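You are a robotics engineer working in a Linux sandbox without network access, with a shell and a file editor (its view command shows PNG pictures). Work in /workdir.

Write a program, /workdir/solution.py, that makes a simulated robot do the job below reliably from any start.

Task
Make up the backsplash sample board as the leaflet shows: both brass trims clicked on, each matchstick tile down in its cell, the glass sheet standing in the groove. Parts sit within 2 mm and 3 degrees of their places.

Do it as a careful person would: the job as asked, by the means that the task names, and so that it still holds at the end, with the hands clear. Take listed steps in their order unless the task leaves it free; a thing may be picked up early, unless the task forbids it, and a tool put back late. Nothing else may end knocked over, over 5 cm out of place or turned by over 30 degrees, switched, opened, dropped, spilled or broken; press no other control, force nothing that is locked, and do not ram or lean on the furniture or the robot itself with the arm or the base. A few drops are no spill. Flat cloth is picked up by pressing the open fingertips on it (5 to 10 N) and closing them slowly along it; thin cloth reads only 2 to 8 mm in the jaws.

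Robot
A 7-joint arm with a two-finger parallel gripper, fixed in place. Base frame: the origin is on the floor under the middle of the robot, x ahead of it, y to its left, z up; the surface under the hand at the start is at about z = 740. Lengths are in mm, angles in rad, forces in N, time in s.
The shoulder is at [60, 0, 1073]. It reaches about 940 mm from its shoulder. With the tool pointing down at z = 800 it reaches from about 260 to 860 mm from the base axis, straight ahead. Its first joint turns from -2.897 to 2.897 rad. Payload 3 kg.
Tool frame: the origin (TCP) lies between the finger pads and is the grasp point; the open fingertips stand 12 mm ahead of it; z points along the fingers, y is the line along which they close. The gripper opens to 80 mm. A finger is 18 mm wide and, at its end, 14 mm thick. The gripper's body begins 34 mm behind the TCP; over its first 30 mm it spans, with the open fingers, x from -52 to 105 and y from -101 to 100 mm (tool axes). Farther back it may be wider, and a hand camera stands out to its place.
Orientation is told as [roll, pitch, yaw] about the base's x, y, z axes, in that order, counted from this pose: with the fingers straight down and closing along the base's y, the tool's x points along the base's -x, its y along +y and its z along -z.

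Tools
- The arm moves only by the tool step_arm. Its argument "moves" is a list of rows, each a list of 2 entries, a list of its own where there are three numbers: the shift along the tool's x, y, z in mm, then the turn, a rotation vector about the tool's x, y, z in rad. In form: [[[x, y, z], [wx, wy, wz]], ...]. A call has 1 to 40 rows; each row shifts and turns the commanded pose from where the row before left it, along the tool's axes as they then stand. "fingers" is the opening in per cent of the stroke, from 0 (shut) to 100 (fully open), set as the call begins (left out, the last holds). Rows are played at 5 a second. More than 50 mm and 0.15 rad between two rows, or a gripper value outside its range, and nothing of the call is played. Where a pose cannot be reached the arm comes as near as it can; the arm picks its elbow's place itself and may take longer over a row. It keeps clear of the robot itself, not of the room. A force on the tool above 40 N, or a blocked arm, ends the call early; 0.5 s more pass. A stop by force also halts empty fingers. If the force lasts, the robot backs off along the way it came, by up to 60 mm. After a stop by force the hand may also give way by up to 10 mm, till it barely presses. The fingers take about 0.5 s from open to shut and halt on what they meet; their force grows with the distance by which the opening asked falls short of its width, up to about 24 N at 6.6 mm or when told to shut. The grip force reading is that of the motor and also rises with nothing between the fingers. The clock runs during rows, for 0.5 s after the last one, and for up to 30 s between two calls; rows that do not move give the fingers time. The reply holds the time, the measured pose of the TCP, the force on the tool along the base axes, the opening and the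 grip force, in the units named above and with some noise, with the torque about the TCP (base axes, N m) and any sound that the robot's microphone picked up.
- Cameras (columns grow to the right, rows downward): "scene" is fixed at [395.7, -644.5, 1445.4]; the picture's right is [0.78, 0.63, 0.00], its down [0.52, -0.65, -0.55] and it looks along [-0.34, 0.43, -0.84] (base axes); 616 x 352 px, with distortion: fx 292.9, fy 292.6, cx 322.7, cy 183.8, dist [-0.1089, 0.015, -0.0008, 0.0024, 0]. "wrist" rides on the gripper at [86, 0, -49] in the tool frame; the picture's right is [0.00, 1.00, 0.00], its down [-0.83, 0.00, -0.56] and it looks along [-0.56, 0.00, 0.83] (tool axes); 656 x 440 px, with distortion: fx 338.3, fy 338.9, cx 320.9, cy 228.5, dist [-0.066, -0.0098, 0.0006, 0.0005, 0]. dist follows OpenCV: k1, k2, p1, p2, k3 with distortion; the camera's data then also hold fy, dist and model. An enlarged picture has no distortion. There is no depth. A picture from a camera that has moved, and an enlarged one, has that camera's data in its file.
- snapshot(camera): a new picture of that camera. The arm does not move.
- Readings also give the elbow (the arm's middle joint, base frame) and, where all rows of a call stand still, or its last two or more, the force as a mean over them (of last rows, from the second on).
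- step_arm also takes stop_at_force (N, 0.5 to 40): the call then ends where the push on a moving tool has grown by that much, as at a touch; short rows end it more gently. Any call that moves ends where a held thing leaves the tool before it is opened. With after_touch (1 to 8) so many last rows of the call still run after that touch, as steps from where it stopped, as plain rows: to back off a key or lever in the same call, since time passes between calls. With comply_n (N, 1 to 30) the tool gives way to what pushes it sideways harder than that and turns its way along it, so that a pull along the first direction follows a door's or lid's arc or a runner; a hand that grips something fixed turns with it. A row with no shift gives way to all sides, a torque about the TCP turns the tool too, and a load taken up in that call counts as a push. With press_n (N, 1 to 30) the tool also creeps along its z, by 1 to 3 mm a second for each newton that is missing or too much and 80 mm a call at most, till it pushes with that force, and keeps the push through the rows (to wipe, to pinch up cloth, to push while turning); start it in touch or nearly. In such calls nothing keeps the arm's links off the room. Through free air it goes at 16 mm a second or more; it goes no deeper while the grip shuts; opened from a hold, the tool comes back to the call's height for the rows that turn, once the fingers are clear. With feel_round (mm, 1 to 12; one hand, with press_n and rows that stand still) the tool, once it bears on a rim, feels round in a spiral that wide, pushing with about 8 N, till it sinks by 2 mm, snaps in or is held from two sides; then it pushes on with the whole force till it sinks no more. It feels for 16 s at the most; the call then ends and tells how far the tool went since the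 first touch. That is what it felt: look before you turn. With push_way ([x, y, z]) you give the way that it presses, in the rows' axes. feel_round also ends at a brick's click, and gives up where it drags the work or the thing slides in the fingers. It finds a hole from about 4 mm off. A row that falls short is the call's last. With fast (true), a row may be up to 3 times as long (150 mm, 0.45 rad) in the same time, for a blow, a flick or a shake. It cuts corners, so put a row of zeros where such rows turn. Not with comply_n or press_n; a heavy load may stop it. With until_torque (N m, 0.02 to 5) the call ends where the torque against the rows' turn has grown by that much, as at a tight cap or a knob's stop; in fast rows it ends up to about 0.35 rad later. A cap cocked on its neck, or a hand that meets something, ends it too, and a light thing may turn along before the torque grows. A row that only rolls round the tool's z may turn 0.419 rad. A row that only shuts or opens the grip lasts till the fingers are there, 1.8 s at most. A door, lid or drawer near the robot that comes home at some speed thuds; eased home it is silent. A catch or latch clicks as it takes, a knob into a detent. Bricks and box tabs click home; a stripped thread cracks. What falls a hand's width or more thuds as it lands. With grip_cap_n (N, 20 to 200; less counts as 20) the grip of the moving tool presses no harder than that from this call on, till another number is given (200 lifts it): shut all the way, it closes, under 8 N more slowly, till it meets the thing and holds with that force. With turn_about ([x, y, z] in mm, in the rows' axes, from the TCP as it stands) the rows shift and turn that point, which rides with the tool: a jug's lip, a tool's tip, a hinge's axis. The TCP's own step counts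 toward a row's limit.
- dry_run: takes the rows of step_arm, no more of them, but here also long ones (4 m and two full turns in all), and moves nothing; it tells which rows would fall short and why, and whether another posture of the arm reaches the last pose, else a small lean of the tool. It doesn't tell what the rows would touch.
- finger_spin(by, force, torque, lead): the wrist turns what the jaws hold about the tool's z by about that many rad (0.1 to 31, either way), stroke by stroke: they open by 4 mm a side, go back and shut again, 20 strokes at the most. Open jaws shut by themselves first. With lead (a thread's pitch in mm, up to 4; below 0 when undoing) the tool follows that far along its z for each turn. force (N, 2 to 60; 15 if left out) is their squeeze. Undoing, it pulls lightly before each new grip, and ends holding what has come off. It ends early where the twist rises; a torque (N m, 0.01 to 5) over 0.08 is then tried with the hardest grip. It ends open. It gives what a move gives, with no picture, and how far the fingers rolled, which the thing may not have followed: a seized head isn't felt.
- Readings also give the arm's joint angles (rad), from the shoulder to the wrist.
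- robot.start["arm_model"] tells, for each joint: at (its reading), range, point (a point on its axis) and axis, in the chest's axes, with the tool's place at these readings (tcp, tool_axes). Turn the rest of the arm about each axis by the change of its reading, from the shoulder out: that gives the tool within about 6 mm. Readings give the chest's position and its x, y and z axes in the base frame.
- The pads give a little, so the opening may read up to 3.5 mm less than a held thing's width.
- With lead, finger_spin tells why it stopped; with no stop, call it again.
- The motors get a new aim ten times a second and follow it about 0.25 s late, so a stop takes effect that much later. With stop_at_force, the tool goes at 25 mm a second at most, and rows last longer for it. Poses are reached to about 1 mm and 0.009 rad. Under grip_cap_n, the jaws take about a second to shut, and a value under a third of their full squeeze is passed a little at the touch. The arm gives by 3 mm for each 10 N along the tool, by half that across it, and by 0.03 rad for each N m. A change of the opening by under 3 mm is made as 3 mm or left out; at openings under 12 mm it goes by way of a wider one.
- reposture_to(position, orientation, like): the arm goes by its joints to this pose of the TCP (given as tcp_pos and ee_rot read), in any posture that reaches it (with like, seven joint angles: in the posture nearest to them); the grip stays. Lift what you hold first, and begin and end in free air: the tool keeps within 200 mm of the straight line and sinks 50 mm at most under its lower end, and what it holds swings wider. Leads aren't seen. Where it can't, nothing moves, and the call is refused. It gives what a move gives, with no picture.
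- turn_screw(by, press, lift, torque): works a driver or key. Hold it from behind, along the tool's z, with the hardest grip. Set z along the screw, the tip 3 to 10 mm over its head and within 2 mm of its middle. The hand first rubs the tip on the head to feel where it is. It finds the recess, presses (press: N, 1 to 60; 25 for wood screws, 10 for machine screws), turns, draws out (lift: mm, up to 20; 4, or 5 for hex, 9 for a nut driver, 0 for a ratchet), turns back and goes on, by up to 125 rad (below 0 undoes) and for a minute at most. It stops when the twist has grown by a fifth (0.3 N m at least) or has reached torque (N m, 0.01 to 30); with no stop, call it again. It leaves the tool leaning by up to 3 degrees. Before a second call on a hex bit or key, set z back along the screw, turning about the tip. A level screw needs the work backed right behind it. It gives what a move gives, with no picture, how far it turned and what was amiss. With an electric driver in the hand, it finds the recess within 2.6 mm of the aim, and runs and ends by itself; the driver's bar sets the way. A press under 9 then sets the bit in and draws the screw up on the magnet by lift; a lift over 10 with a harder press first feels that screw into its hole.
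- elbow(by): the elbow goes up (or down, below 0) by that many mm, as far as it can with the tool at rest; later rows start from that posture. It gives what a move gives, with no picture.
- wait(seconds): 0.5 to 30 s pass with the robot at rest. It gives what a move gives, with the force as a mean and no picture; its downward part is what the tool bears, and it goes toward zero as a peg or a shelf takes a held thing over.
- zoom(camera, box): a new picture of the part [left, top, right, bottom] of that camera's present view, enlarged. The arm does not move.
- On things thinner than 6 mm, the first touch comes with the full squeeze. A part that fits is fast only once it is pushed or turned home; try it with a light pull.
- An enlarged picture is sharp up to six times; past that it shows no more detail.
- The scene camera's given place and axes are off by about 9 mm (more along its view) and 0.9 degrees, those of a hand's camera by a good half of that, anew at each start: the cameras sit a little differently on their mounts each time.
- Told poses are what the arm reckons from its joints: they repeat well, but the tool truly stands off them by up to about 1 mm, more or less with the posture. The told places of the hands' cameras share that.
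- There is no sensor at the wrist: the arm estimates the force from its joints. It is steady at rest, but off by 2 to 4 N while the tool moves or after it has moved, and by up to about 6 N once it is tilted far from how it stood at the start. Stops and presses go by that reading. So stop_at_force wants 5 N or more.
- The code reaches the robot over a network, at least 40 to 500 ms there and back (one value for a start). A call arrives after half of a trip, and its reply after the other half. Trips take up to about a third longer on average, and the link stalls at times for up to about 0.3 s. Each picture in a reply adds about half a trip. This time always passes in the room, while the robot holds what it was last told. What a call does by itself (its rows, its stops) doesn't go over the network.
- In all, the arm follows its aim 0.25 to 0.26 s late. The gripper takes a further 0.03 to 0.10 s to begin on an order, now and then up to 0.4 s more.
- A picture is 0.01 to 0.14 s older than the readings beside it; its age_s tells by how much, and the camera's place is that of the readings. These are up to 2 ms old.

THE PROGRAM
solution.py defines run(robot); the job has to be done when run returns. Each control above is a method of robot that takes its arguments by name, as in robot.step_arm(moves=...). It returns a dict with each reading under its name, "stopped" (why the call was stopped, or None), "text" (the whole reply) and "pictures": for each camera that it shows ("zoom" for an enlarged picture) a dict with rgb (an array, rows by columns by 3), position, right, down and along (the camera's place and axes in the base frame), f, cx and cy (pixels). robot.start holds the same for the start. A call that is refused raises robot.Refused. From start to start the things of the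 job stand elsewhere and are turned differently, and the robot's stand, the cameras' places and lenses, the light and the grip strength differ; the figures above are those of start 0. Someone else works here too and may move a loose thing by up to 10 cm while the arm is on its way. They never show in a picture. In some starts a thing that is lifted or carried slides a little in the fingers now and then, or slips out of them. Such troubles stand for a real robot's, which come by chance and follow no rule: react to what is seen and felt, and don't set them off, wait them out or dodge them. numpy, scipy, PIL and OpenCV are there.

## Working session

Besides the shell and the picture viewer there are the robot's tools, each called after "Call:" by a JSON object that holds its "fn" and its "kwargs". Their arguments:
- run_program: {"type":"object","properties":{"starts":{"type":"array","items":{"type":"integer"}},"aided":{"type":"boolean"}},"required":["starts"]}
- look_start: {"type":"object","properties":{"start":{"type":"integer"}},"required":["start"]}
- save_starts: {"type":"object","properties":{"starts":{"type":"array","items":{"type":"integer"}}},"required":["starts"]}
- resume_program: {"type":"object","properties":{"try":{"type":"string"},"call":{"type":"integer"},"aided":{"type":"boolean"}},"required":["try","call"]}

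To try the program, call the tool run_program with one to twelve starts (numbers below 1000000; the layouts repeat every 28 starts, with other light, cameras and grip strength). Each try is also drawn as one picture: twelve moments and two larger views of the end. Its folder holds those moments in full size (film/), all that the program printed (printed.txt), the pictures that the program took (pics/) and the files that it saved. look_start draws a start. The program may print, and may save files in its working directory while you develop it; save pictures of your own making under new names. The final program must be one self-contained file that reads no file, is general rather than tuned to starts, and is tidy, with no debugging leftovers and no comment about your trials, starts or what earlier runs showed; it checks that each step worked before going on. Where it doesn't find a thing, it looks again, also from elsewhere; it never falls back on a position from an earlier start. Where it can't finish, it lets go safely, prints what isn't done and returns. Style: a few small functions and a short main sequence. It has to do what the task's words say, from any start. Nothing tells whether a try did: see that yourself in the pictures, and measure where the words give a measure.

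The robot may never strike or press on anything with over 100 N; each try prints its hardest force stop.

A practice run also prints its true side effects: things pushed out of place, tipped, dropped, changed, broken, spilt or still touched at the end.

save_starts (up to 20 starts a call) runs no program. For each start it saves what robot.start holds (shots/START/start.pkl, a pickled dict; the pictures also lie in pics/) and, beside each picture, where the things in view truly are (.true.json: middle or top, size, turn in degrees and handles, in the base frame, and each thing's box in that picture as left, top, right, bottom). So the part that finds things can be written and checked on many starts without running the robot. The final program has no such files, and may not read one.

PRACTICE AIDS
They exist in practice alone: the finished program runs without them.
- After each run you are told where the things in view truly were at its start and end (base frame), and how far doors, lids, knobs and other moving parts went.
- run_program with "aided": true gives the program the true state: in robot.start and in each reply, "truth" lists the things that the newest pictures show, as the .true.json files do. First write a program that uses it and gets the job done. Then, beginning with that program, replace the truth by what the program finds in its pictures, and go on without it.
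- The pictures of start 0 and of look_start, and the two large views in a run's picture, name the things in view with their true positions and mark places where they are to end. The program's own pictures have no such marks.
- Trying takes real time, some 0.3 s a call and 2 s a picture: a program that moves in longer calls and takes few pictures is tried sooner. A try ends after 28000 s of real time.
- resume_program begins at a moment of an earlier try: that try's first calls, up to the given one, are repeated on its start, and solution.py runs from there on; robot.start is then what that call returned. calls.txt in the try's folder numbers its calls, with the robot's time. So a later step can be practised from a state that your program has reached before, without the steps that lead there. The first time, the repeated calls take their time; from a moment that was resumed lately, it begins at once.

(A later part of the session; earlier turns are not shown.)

```bash
cd /workdir && cat src/f_act.py
```

```text
# ---------------------------------------------------------------- the handwork

class Fitter:
    """Fetches the parts and sets them on the board."""

    def __init__(self, arm, camera, bench):
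        self.arm, self.camera, self.bench = arm, camera, bench
        self.surveys, self.misses, self.tried, self.home = 0, 0, [], {}

    def path_to(self, hand, width):
        return self.bench.route(self.arm.aim, hand, finger_points(max(width, self.arm.width)))

    def go(self, hand, width):
        self.arm.travel(self.path_to(hand, width), fingers=opening(width))

    def ease_posture(self):
        if self.arm.twisted:
            self.go(at_polar(450, polar(self.bench.board)[1], SURFACE_Z + 280), self.arm.width)
            self.arm.untwist_elbow()

    def look_at(self, part, margin):
        return self.camera.look(corners(part.at, np.add(part.size, margin)))

    def rise_over(self, at, heights):
        """Bring the camera over a place, to the first of the heights that has room for the hand."""
        distance, bearing = polar(at)
        yaws = (np.pi, 0.0, np.pi / 2, -np.pi / 2) if distance > 600 else (0.0, np.pi, np.pi / 2, -np.pi / 2)
        tops = self.bench.heights()
        for slant, height, yaw in itertools.product((0, 0.2, 0.35), heights, yaws):
            hand = overlook(np.clip(distance - slant * height, 300, 780), bearing, yaw, height)
            if self.bench.headroom(tops, hand, finger_points(STROKE)) > 15:
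                path = self.path_to(hand, STROKE)
                if self.arm.can_follow(path):
                    return self.arm.travel(path, fingers=100)
        raise Trouble("there is no pose to look from")

    def follow_board(self):
        """Look down on the board, which lies loose, and keep up with it if it has been shifted."""
        board, filled = self.bench.board, [k for k, goal in enumerate(self.bench.goals[2:]) if goal in self.bench.laid]
        for heights in ((380, 430), (210, 260, 330)):
            self.rise_over(board, heights)
            view = self.camera.look()
            guesses = [board] + [guess for guess in spot_board(view) if gap(guess, board) > 6][:2]
            fit, share = max((fit_board(view, guess, filled, "xyw") for guess in guesses), key=lambda f: f[1])
            LOG("board now", untwist(between(self.bench.board, fit))[[0, 1, 5]] * [1, 1, 57], share, len(guesses))
            board = fit if share > 0.52 else board
        if gap(board, self.bench.board) > 1.4:
            LOG("BOARD MOVED")
            self.bench.move_board(board)

    def look_at_glass(self, glass):
        """A view of the glass from the side that faces the board's middle."""
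        side = min((glass.at @ pose(yaw=turn) for turn in (np.pi / 2, -np.pi / 2)),
                   key=lambda m: between(m, self.bench.board)[0, 3])
        self.go(facing(raised(side, 25), 270), STROKE)
        return self.look_at(glass, 50)

    def search(self, goal):
        """Look over the whole table again."""
        LOG("survey again")
        self.surveys += 1
        if self.surveys > 4:
            raise Trouble("it was not found where it can be reached")
        views = list(survey(self.arm, self.camera, self.bench.board, self.surveys))
        if goal.kind == "glass":
            self.bench.find_glass(views)
        else:
            self.bench.find_obstacles(self.bench.views + views)
            self.bench.take_stock(views, goal)

    def tries_at(self, part):
        return sum(np.linalg.norm(part.at[:2, 3] - spot) < 8 for spot in self.tried)

    def find(self, goal, choices):
        """A loose part for the place. One that is in doubt or astray on the board comes first, then
        one that has not been missed yet, then one that can be gripped as it lies."""
        def rank(part):
            heights = self.bench.heights([part])
            awkward = [not any(free_grips(self.bench, heights, part, some)) for some in (choices, grips(part))]
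            return [part.clear, part.on_table, self.tries_at(part)] + awkward

        for _ in range(8):
            part = min((part for part in self.bench.loose if part.like(goal)), key=rank, default=None)
            if part is None:
                self.search(goal)
            elif part.kind == "glass":
                seen = see_glass(self.look_at_glass(part), part)
                LOG("glass seen", seen.at[:3, 3], untwist(between(part.at, seen.at)) * [1, 1, 1, 57, 57, 57], seen.share)
                if seen.clear:
                    part.at = pose(*seen.at[:2, 3], part.at[2, 3], yaw_of(seen.at))
                    return part
                self.bench.forget(part)
            elif part.clear:
                return part
            else:
                self.rise_over(part.at, (280, 350, 430))
                self.bench.take_stock([self.camera.look()], goal)
                self.bench.forget(part)
        raise Trouble("it was not found")

    def stroke(self, plans):
        """Set the shut fingertips on a part and move them along a track, by the first of the plans
        that the arm can follow. Gives the track's end, or None if there is no such plan."""
        refused = []
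        for hand, track in plans:
            if len(refused) == 40:
                break
            if any(hand is other for other in refused):
                continue
            approach = self.path_to(raised(hand, 30), 0)
            if not self.arm.can_follow(approach + [raised(hand, -3), pose(*track[-1]) @ hand]):
                refused.append(hand)
                continue
            LOG("slide", hand[:3, 3], polar(hand)[0], "by", track[-1], "turn", wrist_turn(hand), "tilt", np.arccos(hand[2, 2]), "refused", len(refused))
            self.arm.travel(approach, fingers=0)
            self.arm.move(raised(hand, 12))
            touched = not self.arm.move(raised(hand, -7), step=1.5, stop_at_force=5)
            LOG("touched", touched, self.arm.aim[2, 3] - hand[2, 3], self.arm.measured[:3, 3] - hand[:3, 3], self.arm.reading["force"])
            if touched and self.arm.aim[2, 3] < hand[2, 3] + 6:
                poses = [self.arm.aim] + [pose(*shift) @ self.arm.aim for shift in track]
                self.arm.follow([m for a, b in zip(poses, poses[1:]) for m in line(a, b, 2)])
                LOG("slid", self.arm.reading["force"], self.arm.reading["stopped"])
            self.arm.rise(50)
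            return track[-1]
        LOG("NO STROKE", len(refused))
        return None

    def first_grip(self, part, choices):
        """The first of the grips that is free and that the arm can get to, or None."""
        free = list(free_grips(self.bench, self.bench.heights([part]), part, choices))
        for grip in varied(free, self.misses)[:12]:
            hand = part.at @ grip.hand
            if self.arm.can_follow(self.path_to(raised(hand, 75), grip.gape) + [raised(hand, -2)]):
                LOG("grip", part.at[:2, 3], polar(part.at)[0], grip.hand[:2, 3], grip.span, grip.gape, "turn", wrist_turn(hand), "q", self.arm.reading["joint angles"])
                return grip
        return None

    def seen_grip(self, part, grip):
        """The grip as the camera shows it; None if the part does not show clearly between the fingers."""
        view = self.look_at(replace(part, at=self.arm.measured @ np.linalg.inv(grip.hand)), (30, 30, 10))
        held = replace(part, at=view.hand @ np.linalg.inv(grip.hand))
        seen = held.fitted(view, 0.0, refine="xy", windows=(2.5, 1.2, 0.7))
        seen = seen.fitted(view, 0.0, refine="xyz", windows=(1.2, 0.7, 0.5))
        shifted = max(support(view, seen.outline, pose(*view.hand[:3, 0] * shift) @ seen.at) for shift in (-3, 3))
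        LOG("in hand", between(view.hand, seen.at)[:3, 3], (between(view.hand, seen.at) - between(view.hand, held.at))[:3, 3], seen.share, shifted, support(view, held.outline, held.at), TRUTH(view.hand))
        sure = seen.share > shifted + 0.08 or gap(seen.at, held.at) < 1.5
        return replace(grip, hand=between(seen.at, view.hand)) if sure and seen.share > 0.55 else None

    def checked_grip(self, part, grip):
        """The grip as the fingers feel it and the camera shows it; None if the part is not properly in it."""
        span, hand = self.arm.width + PAD_GIVE, part.at @ grip.hand
        if part.kind != "glass" and span < 20:
            felt = part.lying(span < np.mean(part.size[1:]))
            if felt.size != part.size:
                part.become(felt)
            grip = replace(grip, hand=between(part.at, hand), span=part.size[1])
        if abs(span - grip.span) > 2.0:
            return None
        if part.kind == "glass" or part.upset or not part.on_table:
            return grip
        grip = replace(grip, hand=raised(grip.hand, self.arm.measured[2, 3] - hand[2, 3]))
        return self.seen_grip(part, grip) or (grip if self.misses > 3 else None)

    def look_closely(self, part):
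        """Refine the pose of the part under the hand; False if it does not show. Glare can wash out
        its colour, so a sharp outline will do unless another colour shows, and after misses even then."""
        view = self.look_at(part, (40, 40, 0))
        seen = locate(view, part, 6.0)
        kind = identify(view, seen)
        known = kind == part.kind or seen.share > 0.85 and (kind is None or self.misses > 1)
        LOG("hover", kind if known else "None " + str(kind), untwist(between(part.at, seen.at))[[0, 1, 5]] * [1, 1, 57], round(seen.share, 2), self.misses)
        if not (known and seen.clear and seen.on_table):
            return False
        part.become(seen)
        part.upset |= part.kind == "brass" and shows_slot(view, part)
        if kind == part.kind:
            self.bench.colours[kind] = top_colour(view, part)
        return True

    def pick(self, part, grip):
        """Take the part and tell how it is held; None, with the hand clear again, if that fails."""
        self.go(raised(part.at @ grip.hand, 75), grip.gape)
        if part.on_table and not self.look_closely(part) and self.misses < 5:
            return None
        hand = part.at @ grip.hand
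        self.arm.move(raised(hand, 42 if part.kind == "glass" else 16))
        if self.arm.move(hand, step=3, settle=1, stop_at_force=7):
            self.arm.fingers(0)
            LOG("gripped", grip.span, self.arm.width, self.arm.reading["grasp_force"], self.arm.measured[2, 3] - hand[2, 3], "UPSET" * int(part.upset))
            held = self.checked_grip(part, grip)
            if held:
                return held
            self.arm.fingers(grip.gape)
        LOG("PICK FAILED", self.arm.reading["stopped"])
        self.arm.rise(60)
        return None

    def bring(self, part, grip, hand):
        """Carry the held part to a pose of the hand. If it slips out, it will be looked for under the hand."""
        load = under(replace(part, at=np.linalg.inv(grip.hand)), 6.0, -6.0)
        self.bench.forget(part)
        try:
            self.arm.travel(self.bench.route(self.arm.aim, hand, np.vstack([load, finger_points(grip.span)])))
            if self.arm.width < grip.span - 3.5:
                raise Trouble("it slipped out of the fingers")
        except Trouble:
            fallen = pose(*self.arm.aim[:2, 3], part.at[2, 3], yaw_of(self.arm.aim @ np.linalg.inv(grip.hand)))
            self.bench.loose.append(replace(part, at=fallen, share=0.0))
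            raise

    def set_down(self, grip, hand):
        """Lower the held part till it is at its height or touches, and let go."""
        self.arm.move(raised(hand, 8), settle=1)
        self.arm.move(hand, step=2, settle=1, stop_at_force=6)
        LOG("down", self.arm.measured[:3, 3] - hand[:3, 3], hand[2, 3], self.arm.reading["force"], bool(self.arm.reading["stopped"]))
        self.arm.fingers(grip.span + RELEASE)
        self.arm.rise(30)

    def lay_over(self, part, grip, choices):
        """Lay the held part down where it can be taken in a better way, and roll it over if it is upset."""
        choices = tipping_touches(part) if part.upset else choices
        hand = next(layovers(self.bench, part, grip, choices), part.at @ grip.hand)
        LOG("layover", hand[:2, 3], "UPSET" * int(part.upset))
        self.bring(part, grip, raised(hand, 16))
        self.set_down(grip, hand)
        part.at = raised(hand, -0.5) @ np.linalg.inv(grip.hand)
        self.bench.loose.append(part)
        if part.upset:
            heights = self.bench.heights([part])
            self.stroke(plan for plan in rolls(part) if can_touch(self.bench, heights, plan[0]))

    def fetch(self, goal):
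        """Get a part for the place into the fingers; gives the part and how it is held, or no grip
        if it has fallen over its place."""
        choices = useful_grips(self.bench, goal)
        for _ in range(10):
            self.ease_posture()
            part = self.find(goal, choices)
            if min(gap(part.at @ pose(yaw=turn), goal.at) for turn in (0, np.pi)) < 9:
                self.bench.forget(part)
                return part, None
            self.misses = self.tries_at(part)
            self.tried.append(part.at[:2, 3])
            ready = part.kind == "glass" or part.on_table and not part.upset
            useful = ready and self.first_grip(part, choices)
            grip = useful or self.first_grip(part, grips(part))
            held = grip and self.pick(part, grip)
            if held and useful and not part.upset and held.span == grip.span:
                return part, held
            if held:
                self.lay_over(part, held, choices)
            elif grip is None:
                shift = self.stroke(drags(self.bench, part, self.misses))
                if shift is None:
                    self.bench.forget(part)
                else:
                    part.at = pose(*shift[:2]) @ part.at
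            part.share = 0.0
        raise Trouble("it could not be picked up")

    def carry(self, part, goal, grip):
        """Bring the held part over its place, allowing for a slide in the fingers on the way; gives
        the pose at which to let it go."""
        for _ in range(3):
            hand = max(set_downs(self.bench, self.bench.heights([part]), goal, grip, 15.0), default=None,
                       key=lambda m: (round(m[2, 2], 3), -abs(wrist_turn(m) - wrist_turn(self.arm.aim))))
            if hand is None:
                raise Trouble("there is no room to set it down")
            self.bring(part, grip, raised(hand, 32 if goal.kind == "glass" else 16))
            seen = goal.kind != "glass" and self.seen_grip(part, grip)
            if not seen or gap(seen.hand, grip.hand) < 1.5:
                break
            LOG("SLID")
            grip = seen
        return hand

    def pressing_pose(self, goal):
        heights, hands = self.bench.heights(), touches(goal, [0], [0], (0, 0.18, -0.18, 0.35, -0.35, 0.55, -0.55))
        hand = min((hand for hand in hands if can_touch(self.bench, heights, hand)), default=None,
                   key=lambda m: (-round(m[2, 2], 3), abs(wrist_turn(m) - wrist_turn(self.arm.aim))))
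        if hand is None:
            raise Trouble("there is no room to press it home")
        return hand

    def press(self, goal, force=8):
        """Press on the middle of a tile or a trim; gives how far its top stays above where it belongs."""
        hand = self.pressing_pose(goal)
        self.go(raised(hand, 28), 0)
        self.arm.move(raised(hand, 14))
        self.arm.move(raised(hand, -14), step=2, stop_at_force=force)
        height = self.arm.measured[2, 3] - hand[2, 3]
        LOG("pressed", height, self.arm.reading["force"], self.arm.snaps, "tilt", np.arccos(min(1, hand[2, 2])))
        self.arm.rise(70)
        return height

    def rub_in(self, goal, reach):
        """Slide a trim that is caught on an end of its rail to and fro, so that it drops on."""
        self.stroke([(self.pressing_pose(goal), np.outer([0, -reach, reach, 0], goal.at[:3, 0]) - [0, 0, RUB])])

    def square_up(self, goal):
        """Push a part that is caught on the ribs or the rail over its place, from each side in turn."""
        for start, end in sweeps(self.bench, goal):
            self.go(raised(start, 25), 0)
            free = self.arm.move(start, step=2, settle=1, stop_at_force=5)
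            if free:
                self.arm.move(end, step=2, stop_at_force=8)
            LOG("sweep", between(goal.at, end)[:3, 3], np.arccos(min(1, end[2, 2])), free, self.arm.reading["stopped"] and self.arm.reading["force"])
            self.arm.rise(30)

    def seat(self, goal):
        """Press a tile or a trim home, squaring it up if it is caught, and taking it off if that fails.
        False if it stays stuck."""
        snaps, trim = self.arm.snaps, goal.kind == "brass"
        for attempt in range(5):
            if attempt % 2 and trim:
                self.rub_in(goal, 3.0 + attempt)
            elif attempt:
                self.square_up(goal)
            height = self.press(goal, 26 + 2 * attempt if trim else 8)
            if trim and self.arm.snaps > snaps:
                return True
            view = self.look_at(goal, (40, 40, 0))
            seen = goal.fitted(view, 0.0, windows=(2.0, 1.2, 0.7))
            LOG("laid", untwist(between(goal.at, seen.at))[[0, 1, 5]] * [1, 1, 57], seen.share, top_colour(view, goal) - self.bench.floor)
            if not trim and abs(height) < 1.2 and seen.clear and self.bench.filled(view, goal):
                return True
            self.follow_board()
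            self.rise_over(goal.at, (190, 240, 300))
            view = self.look_at(goal, (70, 70, 0))
            seen = locate(view, replace(goal, at=raised(goal.at, max(height, 0.0))), 9.0)
            there = seen.clear and self.bench.filled(view, seen)
            LOG("NOT SEATED", untwist(between(goal.at, seen.at))[[0, 1, 5]] * [1, 1, 57], seen.share, there)
            if there and gap(seen.at, goal.at) < 2.0 and (attempt > 1 or not trim):
                return True
            if not there and height < 1.2:
                raise Trouble("it is not in its place")
            if attempt in ((4,) if trim else (1, 4)) and self.take_off(seen, goal):
                raise Trouble("it did not go home")
        return False

    def take_off(self, part, goal):
        """Lift a part that lies astray off the board and lay it on the table; False if it gives no hold."""
        grip = self.first_grip(part, grips(part))
        held = grip and self.pick(part, grip)
        if held:
            self.lay_over(part, held, useful_grips(self.bench, goal))
        return bool(held)

    def lower_glass(self, goal, hand):
        """Lower the glass into the groove, feeling along it if an end is caught; True once it is in."""
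        for offset in [(0, 0), (2.5, 0), (-2.5, 0), (0, 2), (0, -2), (5, 0), (-5, 0), (8, 0), (-8, 0)]:
            aim = pose(*goal.at[:3, :2] @ offset) @ hand
            self.arm.move(raised(aim, 32), settle=1)
            self.arm.move(raised(aim, -4), step=2, stop_at_force=6)
            LOG("glass down", offset, self.arm.measured[2, 3] - hand[2, 3], self.arm.reading["force"], self.arm.reading["torque"])
            if self.arm.measured[2, 3] < hand[2, 3] + 10:
                return True
            self.arm.rise(hand[2, 3] + 32 - self.arm.aim[2, 3])
        return False

    def glass_error(self, goal):
        """How far the middle of the glass's top is from its place, in the glass's axes, with the
        tiles in the same view as the reference."""
        view = self.look_at_glass(goal)
        seen = see_glass(view, goal)
        if not seen.clear:
            raise Trouble("it does not show in the groove")
        tiles = [(tile, tile.fitted(view, 3.0)) for tile in self.bench.laid if tile.kind != "brass"]
        drifts = [between(tile.at, fit.at)[:3, 3] for tile, fit in tiles if fit.share > 0.7]
        top = np.array([0, 0, GLASS_SIZE[2] / 2])
        return apply(between(goal.at, seen.at), top) - top - np.median(drifts or [np.zeros(3)], axis=0)

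    def stand_glass(self, goal, grip):
        """Let go of the glass in the groove, and set it again till it stands upright in the middle.
        False if it will not."""
        self.bench.laid.append(goal)
        for _ in range(4):
            self.arm.rise(-1.5)
            hand = raised(self.arm.aim, 2.0)
            self.arm.fingers(grip.gape)
            self.arm.rise(70)
            along, across, up = self.glass_error(goal)
            LOG("glass error", along, across, up)
            if abs(along) < 1.0 and abs(across) < 2.2 and abs(up) < 2.5:
                return True
            self.go(raised(hand, 60), grip.gape)
            if self.arm.move(hand, step=5, settle=1, stop_at_force=7):
                self.arm.fingers(0)
                hand = pose(*-along * goal.at[:3, 0]) @ hand
                self.arm.rise(3.0)
                self.arm.move(raised(hand, 3.0), settle=1, stop_at_force=6)
                self.arm.move(raised(self.arm.aim, -16), step=2, stop_at_force=6)
        self.arm.fingers(grip.gape)
        self.arm.rise(70)
        return False

    def fit(self, goal):
        """Put one part in its place, and note whether it is properly home."""
        if goal.kind == "glass":
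            self.follow_board()
        part, grip = self.fetch(goal)
        hand = grip and self.carry(part, goal, grip)
        if goal.kind != "glass":
            if grip:
                self.set_down(grip, hand)
            self.home[goal] = self.seat(goal)
            self.bench.laid.append(goal)
        elif self.lower_glass(goal, hand):
            self.home[goal] = self.stand_glass(goal, grip)
        else:
            self.bring(part, grip, raised(part.at @ grip.hand, 32))
            self.bench.loose.append(part)
            raise Trouble("it does not go into the groove")

    def make_up(self):
        """Put the parts in their places one after the other, with a few tries for each."""
        for goal in self.bench.goals:
            LOG("=====", self.bench.goals.index(goal), goal.kind, goal.size[0], "call", _CALLS[0])
            self.surveys, self.tried = 0, []
            for _ in range(4):
                try:
                    if goal not in self.bench.laid:
                        self.fit(goal)
                except Trouble as trouble:
                    LOG("TROUBLE", trouble, self.arm.reading["text"][:900].replace("\n", " | "))
                    print(f"{goal.kind} part: {trouble}")
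                    self.arm.let_go()

    def amiss(self):
        """The parts that did not go home, or that a last look does not show in their places."""
        def shows(goal):
            seen = see_glass(view, goal) if goal.kind == "glass" else goal.fitted(view, 0.0, windows=(2.0, 1.2, 0.7))
            LOG("final", goal.kind, untwist(between(goal.at, seen.at))[[0, 1, 5]] * [1, 1, 57], seen.share)
            return seen.share > 0.35 and gap(seen.at, goal.at) < 3.5 and self.bench.filled(view, goal)

        self.rise_over(self.bench.board, (330, 430))
        view = self.camera.look(corners(self.bench.board, (330, 330, 0)))
        return [f"part {number} ({goal.kind})" for number, goal in enumerate(self.bench.goals, 1)
                if not (self.home.get(goal) and shows(goal))]


def run(robot):
    arm = Arm(robot)
    camera = Camera(arm)
    try:
        board = calibrate(arm, camera)
        LOG("SURVEY")
        fitter = Fitter(arm, camera, map_bench(arm, camera, board))
        LOG("board", board[:2, 3], np.degrees(yaw_of(board)), len(fitter.bench.loose))
        fitter.make_up()
        amiss = fitter.amiss()
        print("Not done: " + ", ".join(amiss) if amiss else "The board is made up.")
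    except Trouble as trouble:
        arm.let_go()
        print(f"Not done: the board is not known to be made up, for {trouble}.")
```

Call:
{"fn": "run_program", "kwargs": {"starts": [257015,344376,14593]}}

```text
start 257015: the program ran to its end; ended at 2840 s after 1320 calls; force stops 4, the hardest at 40 N; side effects: none; picture: runs/044_start257015/film.png
truly, at the start (base frame, mm): medium matchstick tile middle [458.0, 205.0, 745.0], turned 3.0 degrees; short matchstick tile middle [439.0, -63.0, 745.0], turned -107.0 degrees; medium matchstick tile middle [605.0, 167.0, 745.0], turned -178.0 degrees; long matchstick tile middle [416.0, -186.0, 745.0], turned 100.0 degrees; long matchstick tile middle [379.0, 118.0, 745.0], turned 36.0 degrees; short matchstick tile middle [389.0, 210.0, 745.0], turned -93.0 degrees; medium matchstick tile middle [771.0, -372.0, 745.0], turned -66.0 degrees; medium matchstick tile middle [693.0, -359.0, 745.0], turned 132.0 degrees; medium matchstick tile middle [317.0, 338.0, 745.0], turned 77.0 degrees; medium matchstick tile middle [730.0, 81.0, 745.0], turned 88.0 degrees; short matchstick tile middle [556.0, 119.0, 745.0], turned -11.0 degrees; long matchstick tile middle [744.0, 351.0, 745.0], turned 39.0 degrees; long matchstick tile middle [489.0, -403.0, 745.0], turned 132.0 degrees; short matchstick tile middle [556.0, -315.0, 745.0], turned 111.0 degrees; long matchstick tile middle [752.0, -528.0, 745.0], turned -157.0 degrees; short matchstick tile middle [636.0, -425.0, 745.0], turned -98.0 degrees
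truly, at the end (base frame, mm): medium matchstick tile middle [643.0, 13.0, 766.0], turned -88.0 degrees; short matchstick tile middle [646.0, -52.0, 766.0], turned -88.0 degrees; medium matchstick tile middle [648.0, -116.0, 766.0], turned 92.0 degrees; long matchstick tile middle [625.0, -1.0, 766.0], turned 92.0 degrees; long matchstick tile middle [629.0, -104.0, 766.0], turned 92.0 degrees; short matchstick tile middle [605.0, 24.0, 766.0], turned -87.0 degrees; medium matchstick tile middle [607.0, -40.0, 766.0], turned -88.0 degrees; medium matchstick tile middle [610.0, -118.0, 766.0], turned -88.0 degrees; medium matchstick tile middle [586.0, 11.0, 766.0], turned 93.0 degrees; medium matchstick tile middle [590.0, -67.0, 766.0], turned 92.0 degrees; short matchstick tile middle [592.0, -132.0, 766.0], turned -88.0 degrees; long matchstick tile middle [568.0, -3.0, 766.0], turned 92.0 degrees; long matchstick tile middle [572.0, -107.0, 766.0], turned 92.0 degrees; short matchstick tile middle [548.0, 22.0, 766.0], turned 93.0 degrees; long matchstick tile middle [551.0, -56.0, 766.0], turned -88.0 degrees; short matchstick tile middle [554.0, -134.0, 766.0], turned 92.0 degrees
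brass part: the arm did not get where it was sent
brass part: it could not be picked up
brass part: it could not be picked up
teal part: it did not go home
Not done: part 2 (brass)

start 344376: the program ran to its end; ended at 1334 s after 665 calls; force stops 2, the hardest at 40 N; side effects: none; picture: runs/044_start344376/film.png
truly, at the start (base frame, mm): medium matchstick tile middle [571.0, 197.0, 745.0], turned -50.0 degrees; short matchstick tile middle [822.0, -286.0, 745.0], turned -174.0 degrees; medium matchstick tile middle [489.0, 364.0, 745.0], turned 1.0 degrees; long matchstick tile middle [348.0, -353.0, 745.0], turned 38.0 degrees; long matchstick tile middle [482.0, 467.0, 745.0], turned 90.0 degrees; short matchstick tile middle [653.0, 163.0, 745.0], turned 164.0 degrees; medium matchstick tile middle [595.0, -246.0, 745.0], turned -3.0 degrees; medium matchstick tile middle [299.0, -180.0, 745.0], turned 11.0 degrees; medium matchstick tile middle [392.0, 370.0, 745.0], turned 45.0 degrees; medium matchstick tile middle [701.0, 279.0, 745.0], turned -79.0 degrees; short matchstick tile middle [359.0, 230.0, 745.0], turned -23.0 degrees; long matchstick tile middle [656.0, 387.0, 745.0], turned 24.0 degrees; long matchstick tile middle [783.0, -176.0, 745.0], turned 125.0 degrees; short matchstick tile middle [632.0, -332.0, 745.0], turned 162.0 degrees; long matchstick tile middle [653.0, -460.0, 745.0], turned -80.0 degrees; short matchstick tile middle [267.0, -84.0, 745.0], turned 130.0 degrees
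truly, at the end (base frame, mm): medium matchstick tile middle [587.0, 61.0, 766.0], turned -89.0 degrees; short matchstick tile middle [493.0, 73.0, 766.0], turned -90.0 degrees; medium matchstick tile middle [588.0, -68.0, 766.0], turned -90.0 degrees; long matchstick tile middle [569.0, 48.0, 766.0], turned 90.0 degrees; long matchstick tile middle [569.0, -55.0, 766.0], turned 90.0 degrees; short matchstick tile middle [549.0, 74.0, 766.0], turned 90.0 degrees; medium matchstick tile middle [550.0, 9.0, 766.0], turned 90.0 degrees; medium matchstick tile middle [550.0, -69.0, 766.0], turned 91.0 degrees; medium matchstick tile middle [530.0, 60.0, 766.0], turned 91.0 degrees; medium matchstick tile middle [531.0, -17.0, 766.0], turned -90.0 degrees; short matchstick tile middle [532.0, -82.0, 766.0], turned -90.0 degrees; long matchstick tile middle [512.0, 47.0, 766.0], turned -89.0 degrees; long matchstick tile middle [512.0, -56.0, 766.0], turned -90.0 degrees; short matchstick tile middle [588.0, -4.0, 766.0], turned -90.0 degrees; long matchstick tile middle [493.0, -4.0, 766.0], turned -89.0 degrees; short matchstick tile middle [494.0, -82.0, 766.0], turned 90.0 degrees
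The board is made up.

start 14593: the program ran to its end; ended at 1143 s after 592 calls; force stops 2, the hardest at 40 N; side effects: none; picture: runs/044_start14593/film.png
truly, at the start (base frame, mm): medium matchstick tile middle [589.0, 430.0, 745.0], turned 79.0 degrees; short matchstick tile middle [646.0, -445.0, 745.0], turned -12.0 degrees; medium matchstick tile middle [398.0, 314.0, 745.0], turned 180.0 degrees; long matchstick tile middle [390.0, -169.0, 745.0], turned -114.0 degrees; long matchstick tile middle [603.0, 301.0, 745.0], turned 13.0 degrees; short matchstick tile middle [736.0, 57.0, 745.0], turned 153.0 degrees; medium matchstick tile middle [659.0, -349.0, 745.0], turned -101.0 degrees; medium matchstick tile middle [550.0, -342.0, 745.0], turned -95.0 degrees; medium matchstick tile middle [764.0, 222.0, 745.0], turned -81.0 degrees; medium matchstick tile middle [450.0, 380.0, 745.0], turned -158.0 degrees; short matchstick tile middle [548.0, 245.0, 745.0], turned -24.0 degrees; long matchstick tile middle [822.0, 425.0, 745.0], turned 119.0 degrees; long matchstick tile middle [759.0, -383.0, 745.0], turned 66.0 degrees; short matchstick tile middle [536.0, -435.0, 745.0], turned -128.0 degrees; long matchstick tile middle [788.0, -224.0, 745.0], turned 95.0 degrees; short matchstick tile middle [362.0, -368.0, 745.0], turned -65.0 degrees
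truly, at the end (base frame, mm): medium matchstick tile middle [604.0, -37.0, 766.0], turned 89.0 degrees; short matchstick tile middle [642.0, -50.0, 766.0], turned 90.0 degrees; medium matchstick tile middle [642.0, -115.0, 766.0], turned 90.0 degrees; long matchstick tile middle [623.0, 1.0, 766.0], turned -90.0 degrees; long matchstick tile middle [623.0, -103.0, 766.0], turned -90.0 degrees; short matchstick tile middle [604.0, 28.0, 766.0], turned 90.0 degrees; medium matchstick tile middle [642.0, 14.0, 766.0], turned -90.0 degrees; medium matchstick tile middle [604.0, -115.0, 766.0], turned -90.0 degrees; medium matchstick tile middle [585.0, 14.0, 766.0], turned -90.0 degrees; medium matchstick tile middle [585.0, -63.0, 766.0], turned 89.0 degrees; short matchstick tile middle [585.0, -129.0, 766.0], turned -90.0 degrees; long matchstick tile middle [566.0, 1.0, 766.0], turned 90.0 degrees; long matchstick tile middle [567.0, -102.0, 766.0], turned 90.0 degrees; short matchstick tile middle [547.0, 27.0, 766.0], turned -90.0 degrees; long matchstick tile middle [547.0, -50.0, 766.0], turned 90.0 degrees; short matchstick tile middle [547.0, -128.0, 766.0], turned -90.0 degrees
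The board is made up.
```

```bash
cd /workdir && python dev/ev.py runs/044_start257015 | cut -c1-400; python dev/ev.py 044_start257015:1 140 | cut -c1-260
```

```text
044_start257015 0:tr,sl3,lo3,slip2,up5,rp 1:hn3,ns5,tr2,sl24,lo22,f403,sw8,up43,rp2,inj,bm 4:ns,sw4 5:ns,sw4,SLID,inj,bm 6:ns,sw4 8:sl 12:sv,pf,hn,ns4,tr,lo,f40,sw12,inj,bm 13:rp 15:sl,SLID 16:sl 18:ge2,inj,bm
044_start257015 ===== 1 brass 115.6 call 121
 EVENT 124 261.0 None stopped in row 4: the force on the tool passed its limit at 40 N (the readings are from after the stop); the commanded pose is now the measured one 
INJECT push [26. 0. 0.]
grip [514.13 250.74] 518.75 [0. 0.] 13.8 27.8 turn -1.52
v27 hover brass [-1.24 0.98 -0.26] 0.85 0
gripped 13.8 13.5 33.3 -0.77 UPSET
layover [503.96 280.23] UPSET
down [ 0.19 -0.17 -0.57] 757.9 [-1.2, -0.5, -0.4] False
slide [493.23 273.46 763.46] 512.32 by [-16.91 -10.68 -7. ] turn 3.14 tilt 0.2 refused 0
touched True 0.06 [-0.88 -0.3 0.06] [-1.2, -0.8, 0.1]
slid [-0.1, -0.1, -0.2] None
v28 fallen? 0.0 [ 0. 0. 11.4] 0.0
grip [493.99 273.84] 513.16 [0. 0.] 12.0 26.0 turn -1.57
v29 hover brass [-0.62 0.96 -0.2 ] 0.98 0
gripped 12.0 11.2 33.2 -0.13 UPSET
layover [503.96 280.23] UPSET
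down [-0.62 -0.05 -0.03] 759.7 [0.8, -0.6, -0.4] False
slide [493.99 273.94 765.26] 513.22 by [-16.91 -10.68 -7. ] turn 3.14 tilt 0.2 refused 0
touched True 0.06 [-0.35 -0.36 0.01] [-0.6, -0.9, 0.9]
slid [0.1, -0.3, -0.3] None
v30 fallen? 0.0 [ 0. 0. 11.4] 0.0
grip [497.84 277.63] 518.44 [ 8. -0.] 13.8 27.8 turn 1.58
v31 hover brass [0.25 0.49 0.16] 0.94 1
gripped 13.8 13.1 33.2 -0.57 UPSET
layover [499.69 286.99] UPSET
down [-0.23 0.1 -0.47] 757.9 [0.0, -0.7, 0.4] False
slide [493.23 273.46 763.46] 512.32 by [-16.91 -10.68 -7. ] turn 3.14 tilt 0.2 refused 0
touched True 0.06 [-0.57 -0.57 0.07] [-0.3, -1.0, 1.0]
slid [-1.3, -0.2, 0.0] None
v32 fallen? 0.0 [ 0. 0. 11.4] 0.0
grip [495.01 273.04] 513.6 [8. 0.] 13.8 20.8 turn -1.56
v33 hover brass [-0.89 1.26 0.08] 0.98 2
gripped 13.8 11.2 33.2 -0.44 UPSET
layover [499.69 286.99] UPSET
down [-0.34 -0.11 0.16] 758.8 [-0.4, -1.0, -0.8] False
slide [493.99 273.94 765.26] 513.22 by [-16.91 -10.68 -7. ] turn 3.14 tilt 0.2 refused 0
touched True 0.06 [-0.15 -0.15 0.09] [0.1, 0.3, 0.3]
slid [-0.5, -0.6, 0.0] None
v34 fallen? 0.0 [ 0. 0. 11.4] 0.0
grip [499.32 277.34] 519.54 [16. -0.] 13.8 20.8 turn 1.61
v35 hover brass [ 0.25 1.15 -0.78] 0.94 3
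gripped 13.8 13.1 32.7 -0.56 UPSET
layover [495.42 293.76] UPSET
down [-0.16 0.49 0.14] 757.9 [0.3, -0.8, 0.1] False
slide [493.23 273.46 763.46] 512.32 by [-16.91 -10.68 -7. ] turn 3.14 tilt 0.2 refused 0
touched True -0.18 [ 0.23 0.19 -0.22] [-0.4, 0.3, -0.3]
slid [-0.4, -0.1, 0.7] None
v36 fallen? 0.0 [ 0. 0. 11.4] 0.0
grip [494.85 274. ] 513.97 [-26. 0.] 12.0 26.0 turn -1.62
v37 hover brass [0.07 0.83 0.13] 1.0 4
gripped 12.0 11.2 33.3 -0.39 UPSET
layover [517.83 258.24] UPSET
down [-0.44 -0.22 0.01] 759.7 [0.9, -0.4, 0.0] False
slide [493.99 273.94 765.26] 513.22 by [-16.91 -10.68 -7. ] turn 3.14 tilt 0.2 refused 0
touched True 0.55 [-0.6 -0.92 0.45] [-1.2, -0.6, 0.6]
slid [-0.3, -0.9, 0.1] None
v38 fallen? 0.0 [ 0. 0. 11.4] 0.0
grip [498.17 277.03] 518.39 [-26. 0.] 13.8 27.8 turn -1.52
v39 hover None [ 0.68 -1.1 -0.39] 0.94 5
gripped 13.8 13.1 32.7 -0.55 UPSET
layover [517.83 258.24] UPSET
down [-0.21 -0.32 -0.45] 757.9 [-0.6, -1.3, -0.7] False
slide [493.23 273.46 763.46] 512.32 by [-16.91 -10.68 -7. ] turn 3.14 tilt 0.2 refused 0
touched True 0.31 [-0.21 0.16 0.39] [-0.9, -0.6, 0.5]
slid [-0.2, -0.3, 0.0] None
v40 fallen? 0.0 [ 0. 0. 11.4] 0.0
grip [494.14 273.56] 513.14 [0. 0.] 12.0 19.0 turn -1.58
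v41 hover brass [ 1. -0.29 0.26] 0.81 6
gripped 12.0 11.0 33.1 -0.58
layover [503.96 280.23] UPSET
down [-0.02 -0.25 -0.28] 758.8 [1.1, -1.0, -0.6] False
slide [493.99 273.94 765.26] 513.22 by [-16.91 -10.68 -7. ] turn 3.14 tilt 0.2 refused 0
touched True 0.31 [0.04 0.04 0.26] [-0.4, -0.5, 1.0]
slid [-1.3, 0.9, 0.3] None
v42 fallen? 0.0 [ 0. 0. 11.4] 0.0
grip [500.4 274.8] 519.11 [ 8. -0.] 13.8 20.8 turn -1.59
v43 hover brass [ 2.09 -0.89 0.03] 1.0 7
gripped 13.8 12.9 33.2 -0.25 UPSET
layover [499.69 286.99] UPSET
down [ 0.06 0.5 -0.45] 760.9 [0.1, -2.3, 0.1] False
slide [493.23 273.46 763.46] 512.32 by [-16.91 -10.68 -7. ] turn 3.14 tilt 0.2 refused 0
touched True -0.42 [ 0.11 -0.46 -0.31] [-0.9, 0.3, 0.6]
slid [-0.5, -0.9, -0.4] None
v44 fallen? 0.0 [ 0. 0. 11.4] 0.0
grip [493.67 274.02] 512.99 [-16. 0.] 12.0 26.0 turn -1.6
v45 hover brass [-0.34 0.51 0.22] 1.0 8
gripped 12.0 11.2 33.0 -0.56 UPSET
layover [512.5 266.7] UPSET
down [ 0.18 -0.08 -0.06] 759.7 [0.2, -1.7, -0.2] False
slide [493.99 273.94 765.26] 513.22 by [-16.91 -10.68 -7. ] turn 3.14 tilt 0.2 refused 0
touched True 0.06 [-0.21 0.08 0.18] [-0.7, -1.3, 2.1]
slid [-0.2, -0.8, 0.3] None
TROUBLE it could not be picked up t: 716.5 | tcp_pos: [477.5, 263.8, 807.5] | ee_rot: [0.0, 0.201, -2.574] | force: [-0.3, 0.0, 1.0] | torque: [0.08, 0.03, -0.01] | width
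reposture [-0.113, -0.227, 0.016, 2.466, 0.012, 0.899, -0.012] [ 0.19 -0.34 -0.28 0. -0. 0. ] None
v46 fallen? 0.0 [ 0. 0. 11.4] 0.0
grip [499.31 277.6 ] 519.67 [-16. 0.] 13.8 27.8 turn 1.56
v47 hover brass [ 0.08 0.66 -0.31] 0.85 9
gripped 13.8 12.9 33.1 -1.18 UPSET
layover [512.5 266.7] UPSET
down [-0.13 -0.45 -0.68] 760.9 [0.2, -1.3, 0.9] False
slide [493.23 273.46 763.46] 512.32 by [-16.91 -10.68 -7. ] turn 3.14 tilt 0.2 refused 0
touched True -0.42 [ 0.34 -0.61 -0.35] [-0.3, -1.1, 1.5]
slid [-0.7, -0.2, 0.1] None
v48 fallen? 0.0 [ 0. 0. 11.4] 0.0
grip [495.35 274.87] 514.86 [-26. 0.] 12.0 19.0 turn -1.62
v49 hover brass [-0.89 0.74 0.17] 1.0 10
gripped 12.0 11.2 33.5 -0.66 UPSET
layover [517.83 258.24] UPSET
down [ 0.02 -0.12 -0.26] 759.7 [-1.2, -1.1, -0.7] False
slide [493.99 273.94 765.26] 513.22 by [-16.91 -10.68 -7. ] turn 3.14 tilt 0.2 refused 0
touched True 0.06 [-0.53 -0.92 0.18] [-1.3, -1.7, 1.8]
slid [0.4, 0.1, 0.5] None
v50 fallen? 0.0 [ 0. 0. 11.4] 0.0
grip [499.25 277.8 ] 519.73 [-26. 0.] 13.8 20.8 turn 1.53
v51 hover None [ 0.21 0.72 -0.05] 1.0 11
gripped 13.8 12.9 32.2 -0.18 UPSET
layover [517.83 258.24] UPSET
down [ 0.19 -0.29 0.02] 760.9 [-0.4, -0.6, -0.7] False
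slide [493.23 273.46 763.46] 512.32 by [-16.91 -10.68 -7. ] turn 3.14 tilt 0.2 refused 0
touched True 0.06 [-0.41 0.29 0.16] [-0.3, -0.3, 0.3]
slid [-1.5, -0.2, 1.0] None
v52 fallen? 0.0 [ 0. 0. 11.4] 0.0
grip [494.53 272.7 ] 513.01 [-8. 0.] 12.0 26.0 turn -1.58
v53 hover brass [-0.24 0.84 -0.05] 0.96 12
gripped 12.0 11.2 33.0 -0.08 UPSET
layover [508.23 273.46] UPSET
down [-0.33 0.04 -0.08] 759.7 [-0.5, -1.6, -0.4] False
slide [493.99 273.94 765.26] 513.22 by [-16.91 -10.68 -7. ] turn 3.14 tilt 0.2 refused 0
touched True 0.55 [-0.3 -0.23 0.55] [-1.5, -0.9, 0.9]
slid [0.7, -0.7, 0.5] None
v54 fallen? 0.0 [ 0. 0. 11.4] 0.0
grip [497.21 277.91] 518.06 [-8. 0.] 13.8 27.8 turn 1.56
v55 hover brass [ 0.38 0.63 -0.11] 0.96 13
gripped 13.8 13.1 33.0 -0.54 UPSET
layover [508.23 273.46] UPSET
down [ 0.34 0.27 -0.84] 757.9 [0.2, -1.1, -1.1] False
slide [493.23 273.46 763.46] 512.32 by [-16.91 -10.68 -7. ] turn 3.14 tilt 0.2 refused 0
touched True -0.18 [-0.16 0.28 -0.1 ] [-1.3, -0.4, 1.2]
slid [0.4, -0.5, 0.3] None
v56 fallen? 0.0 [ 0. 0. 11.4] 0.0
```

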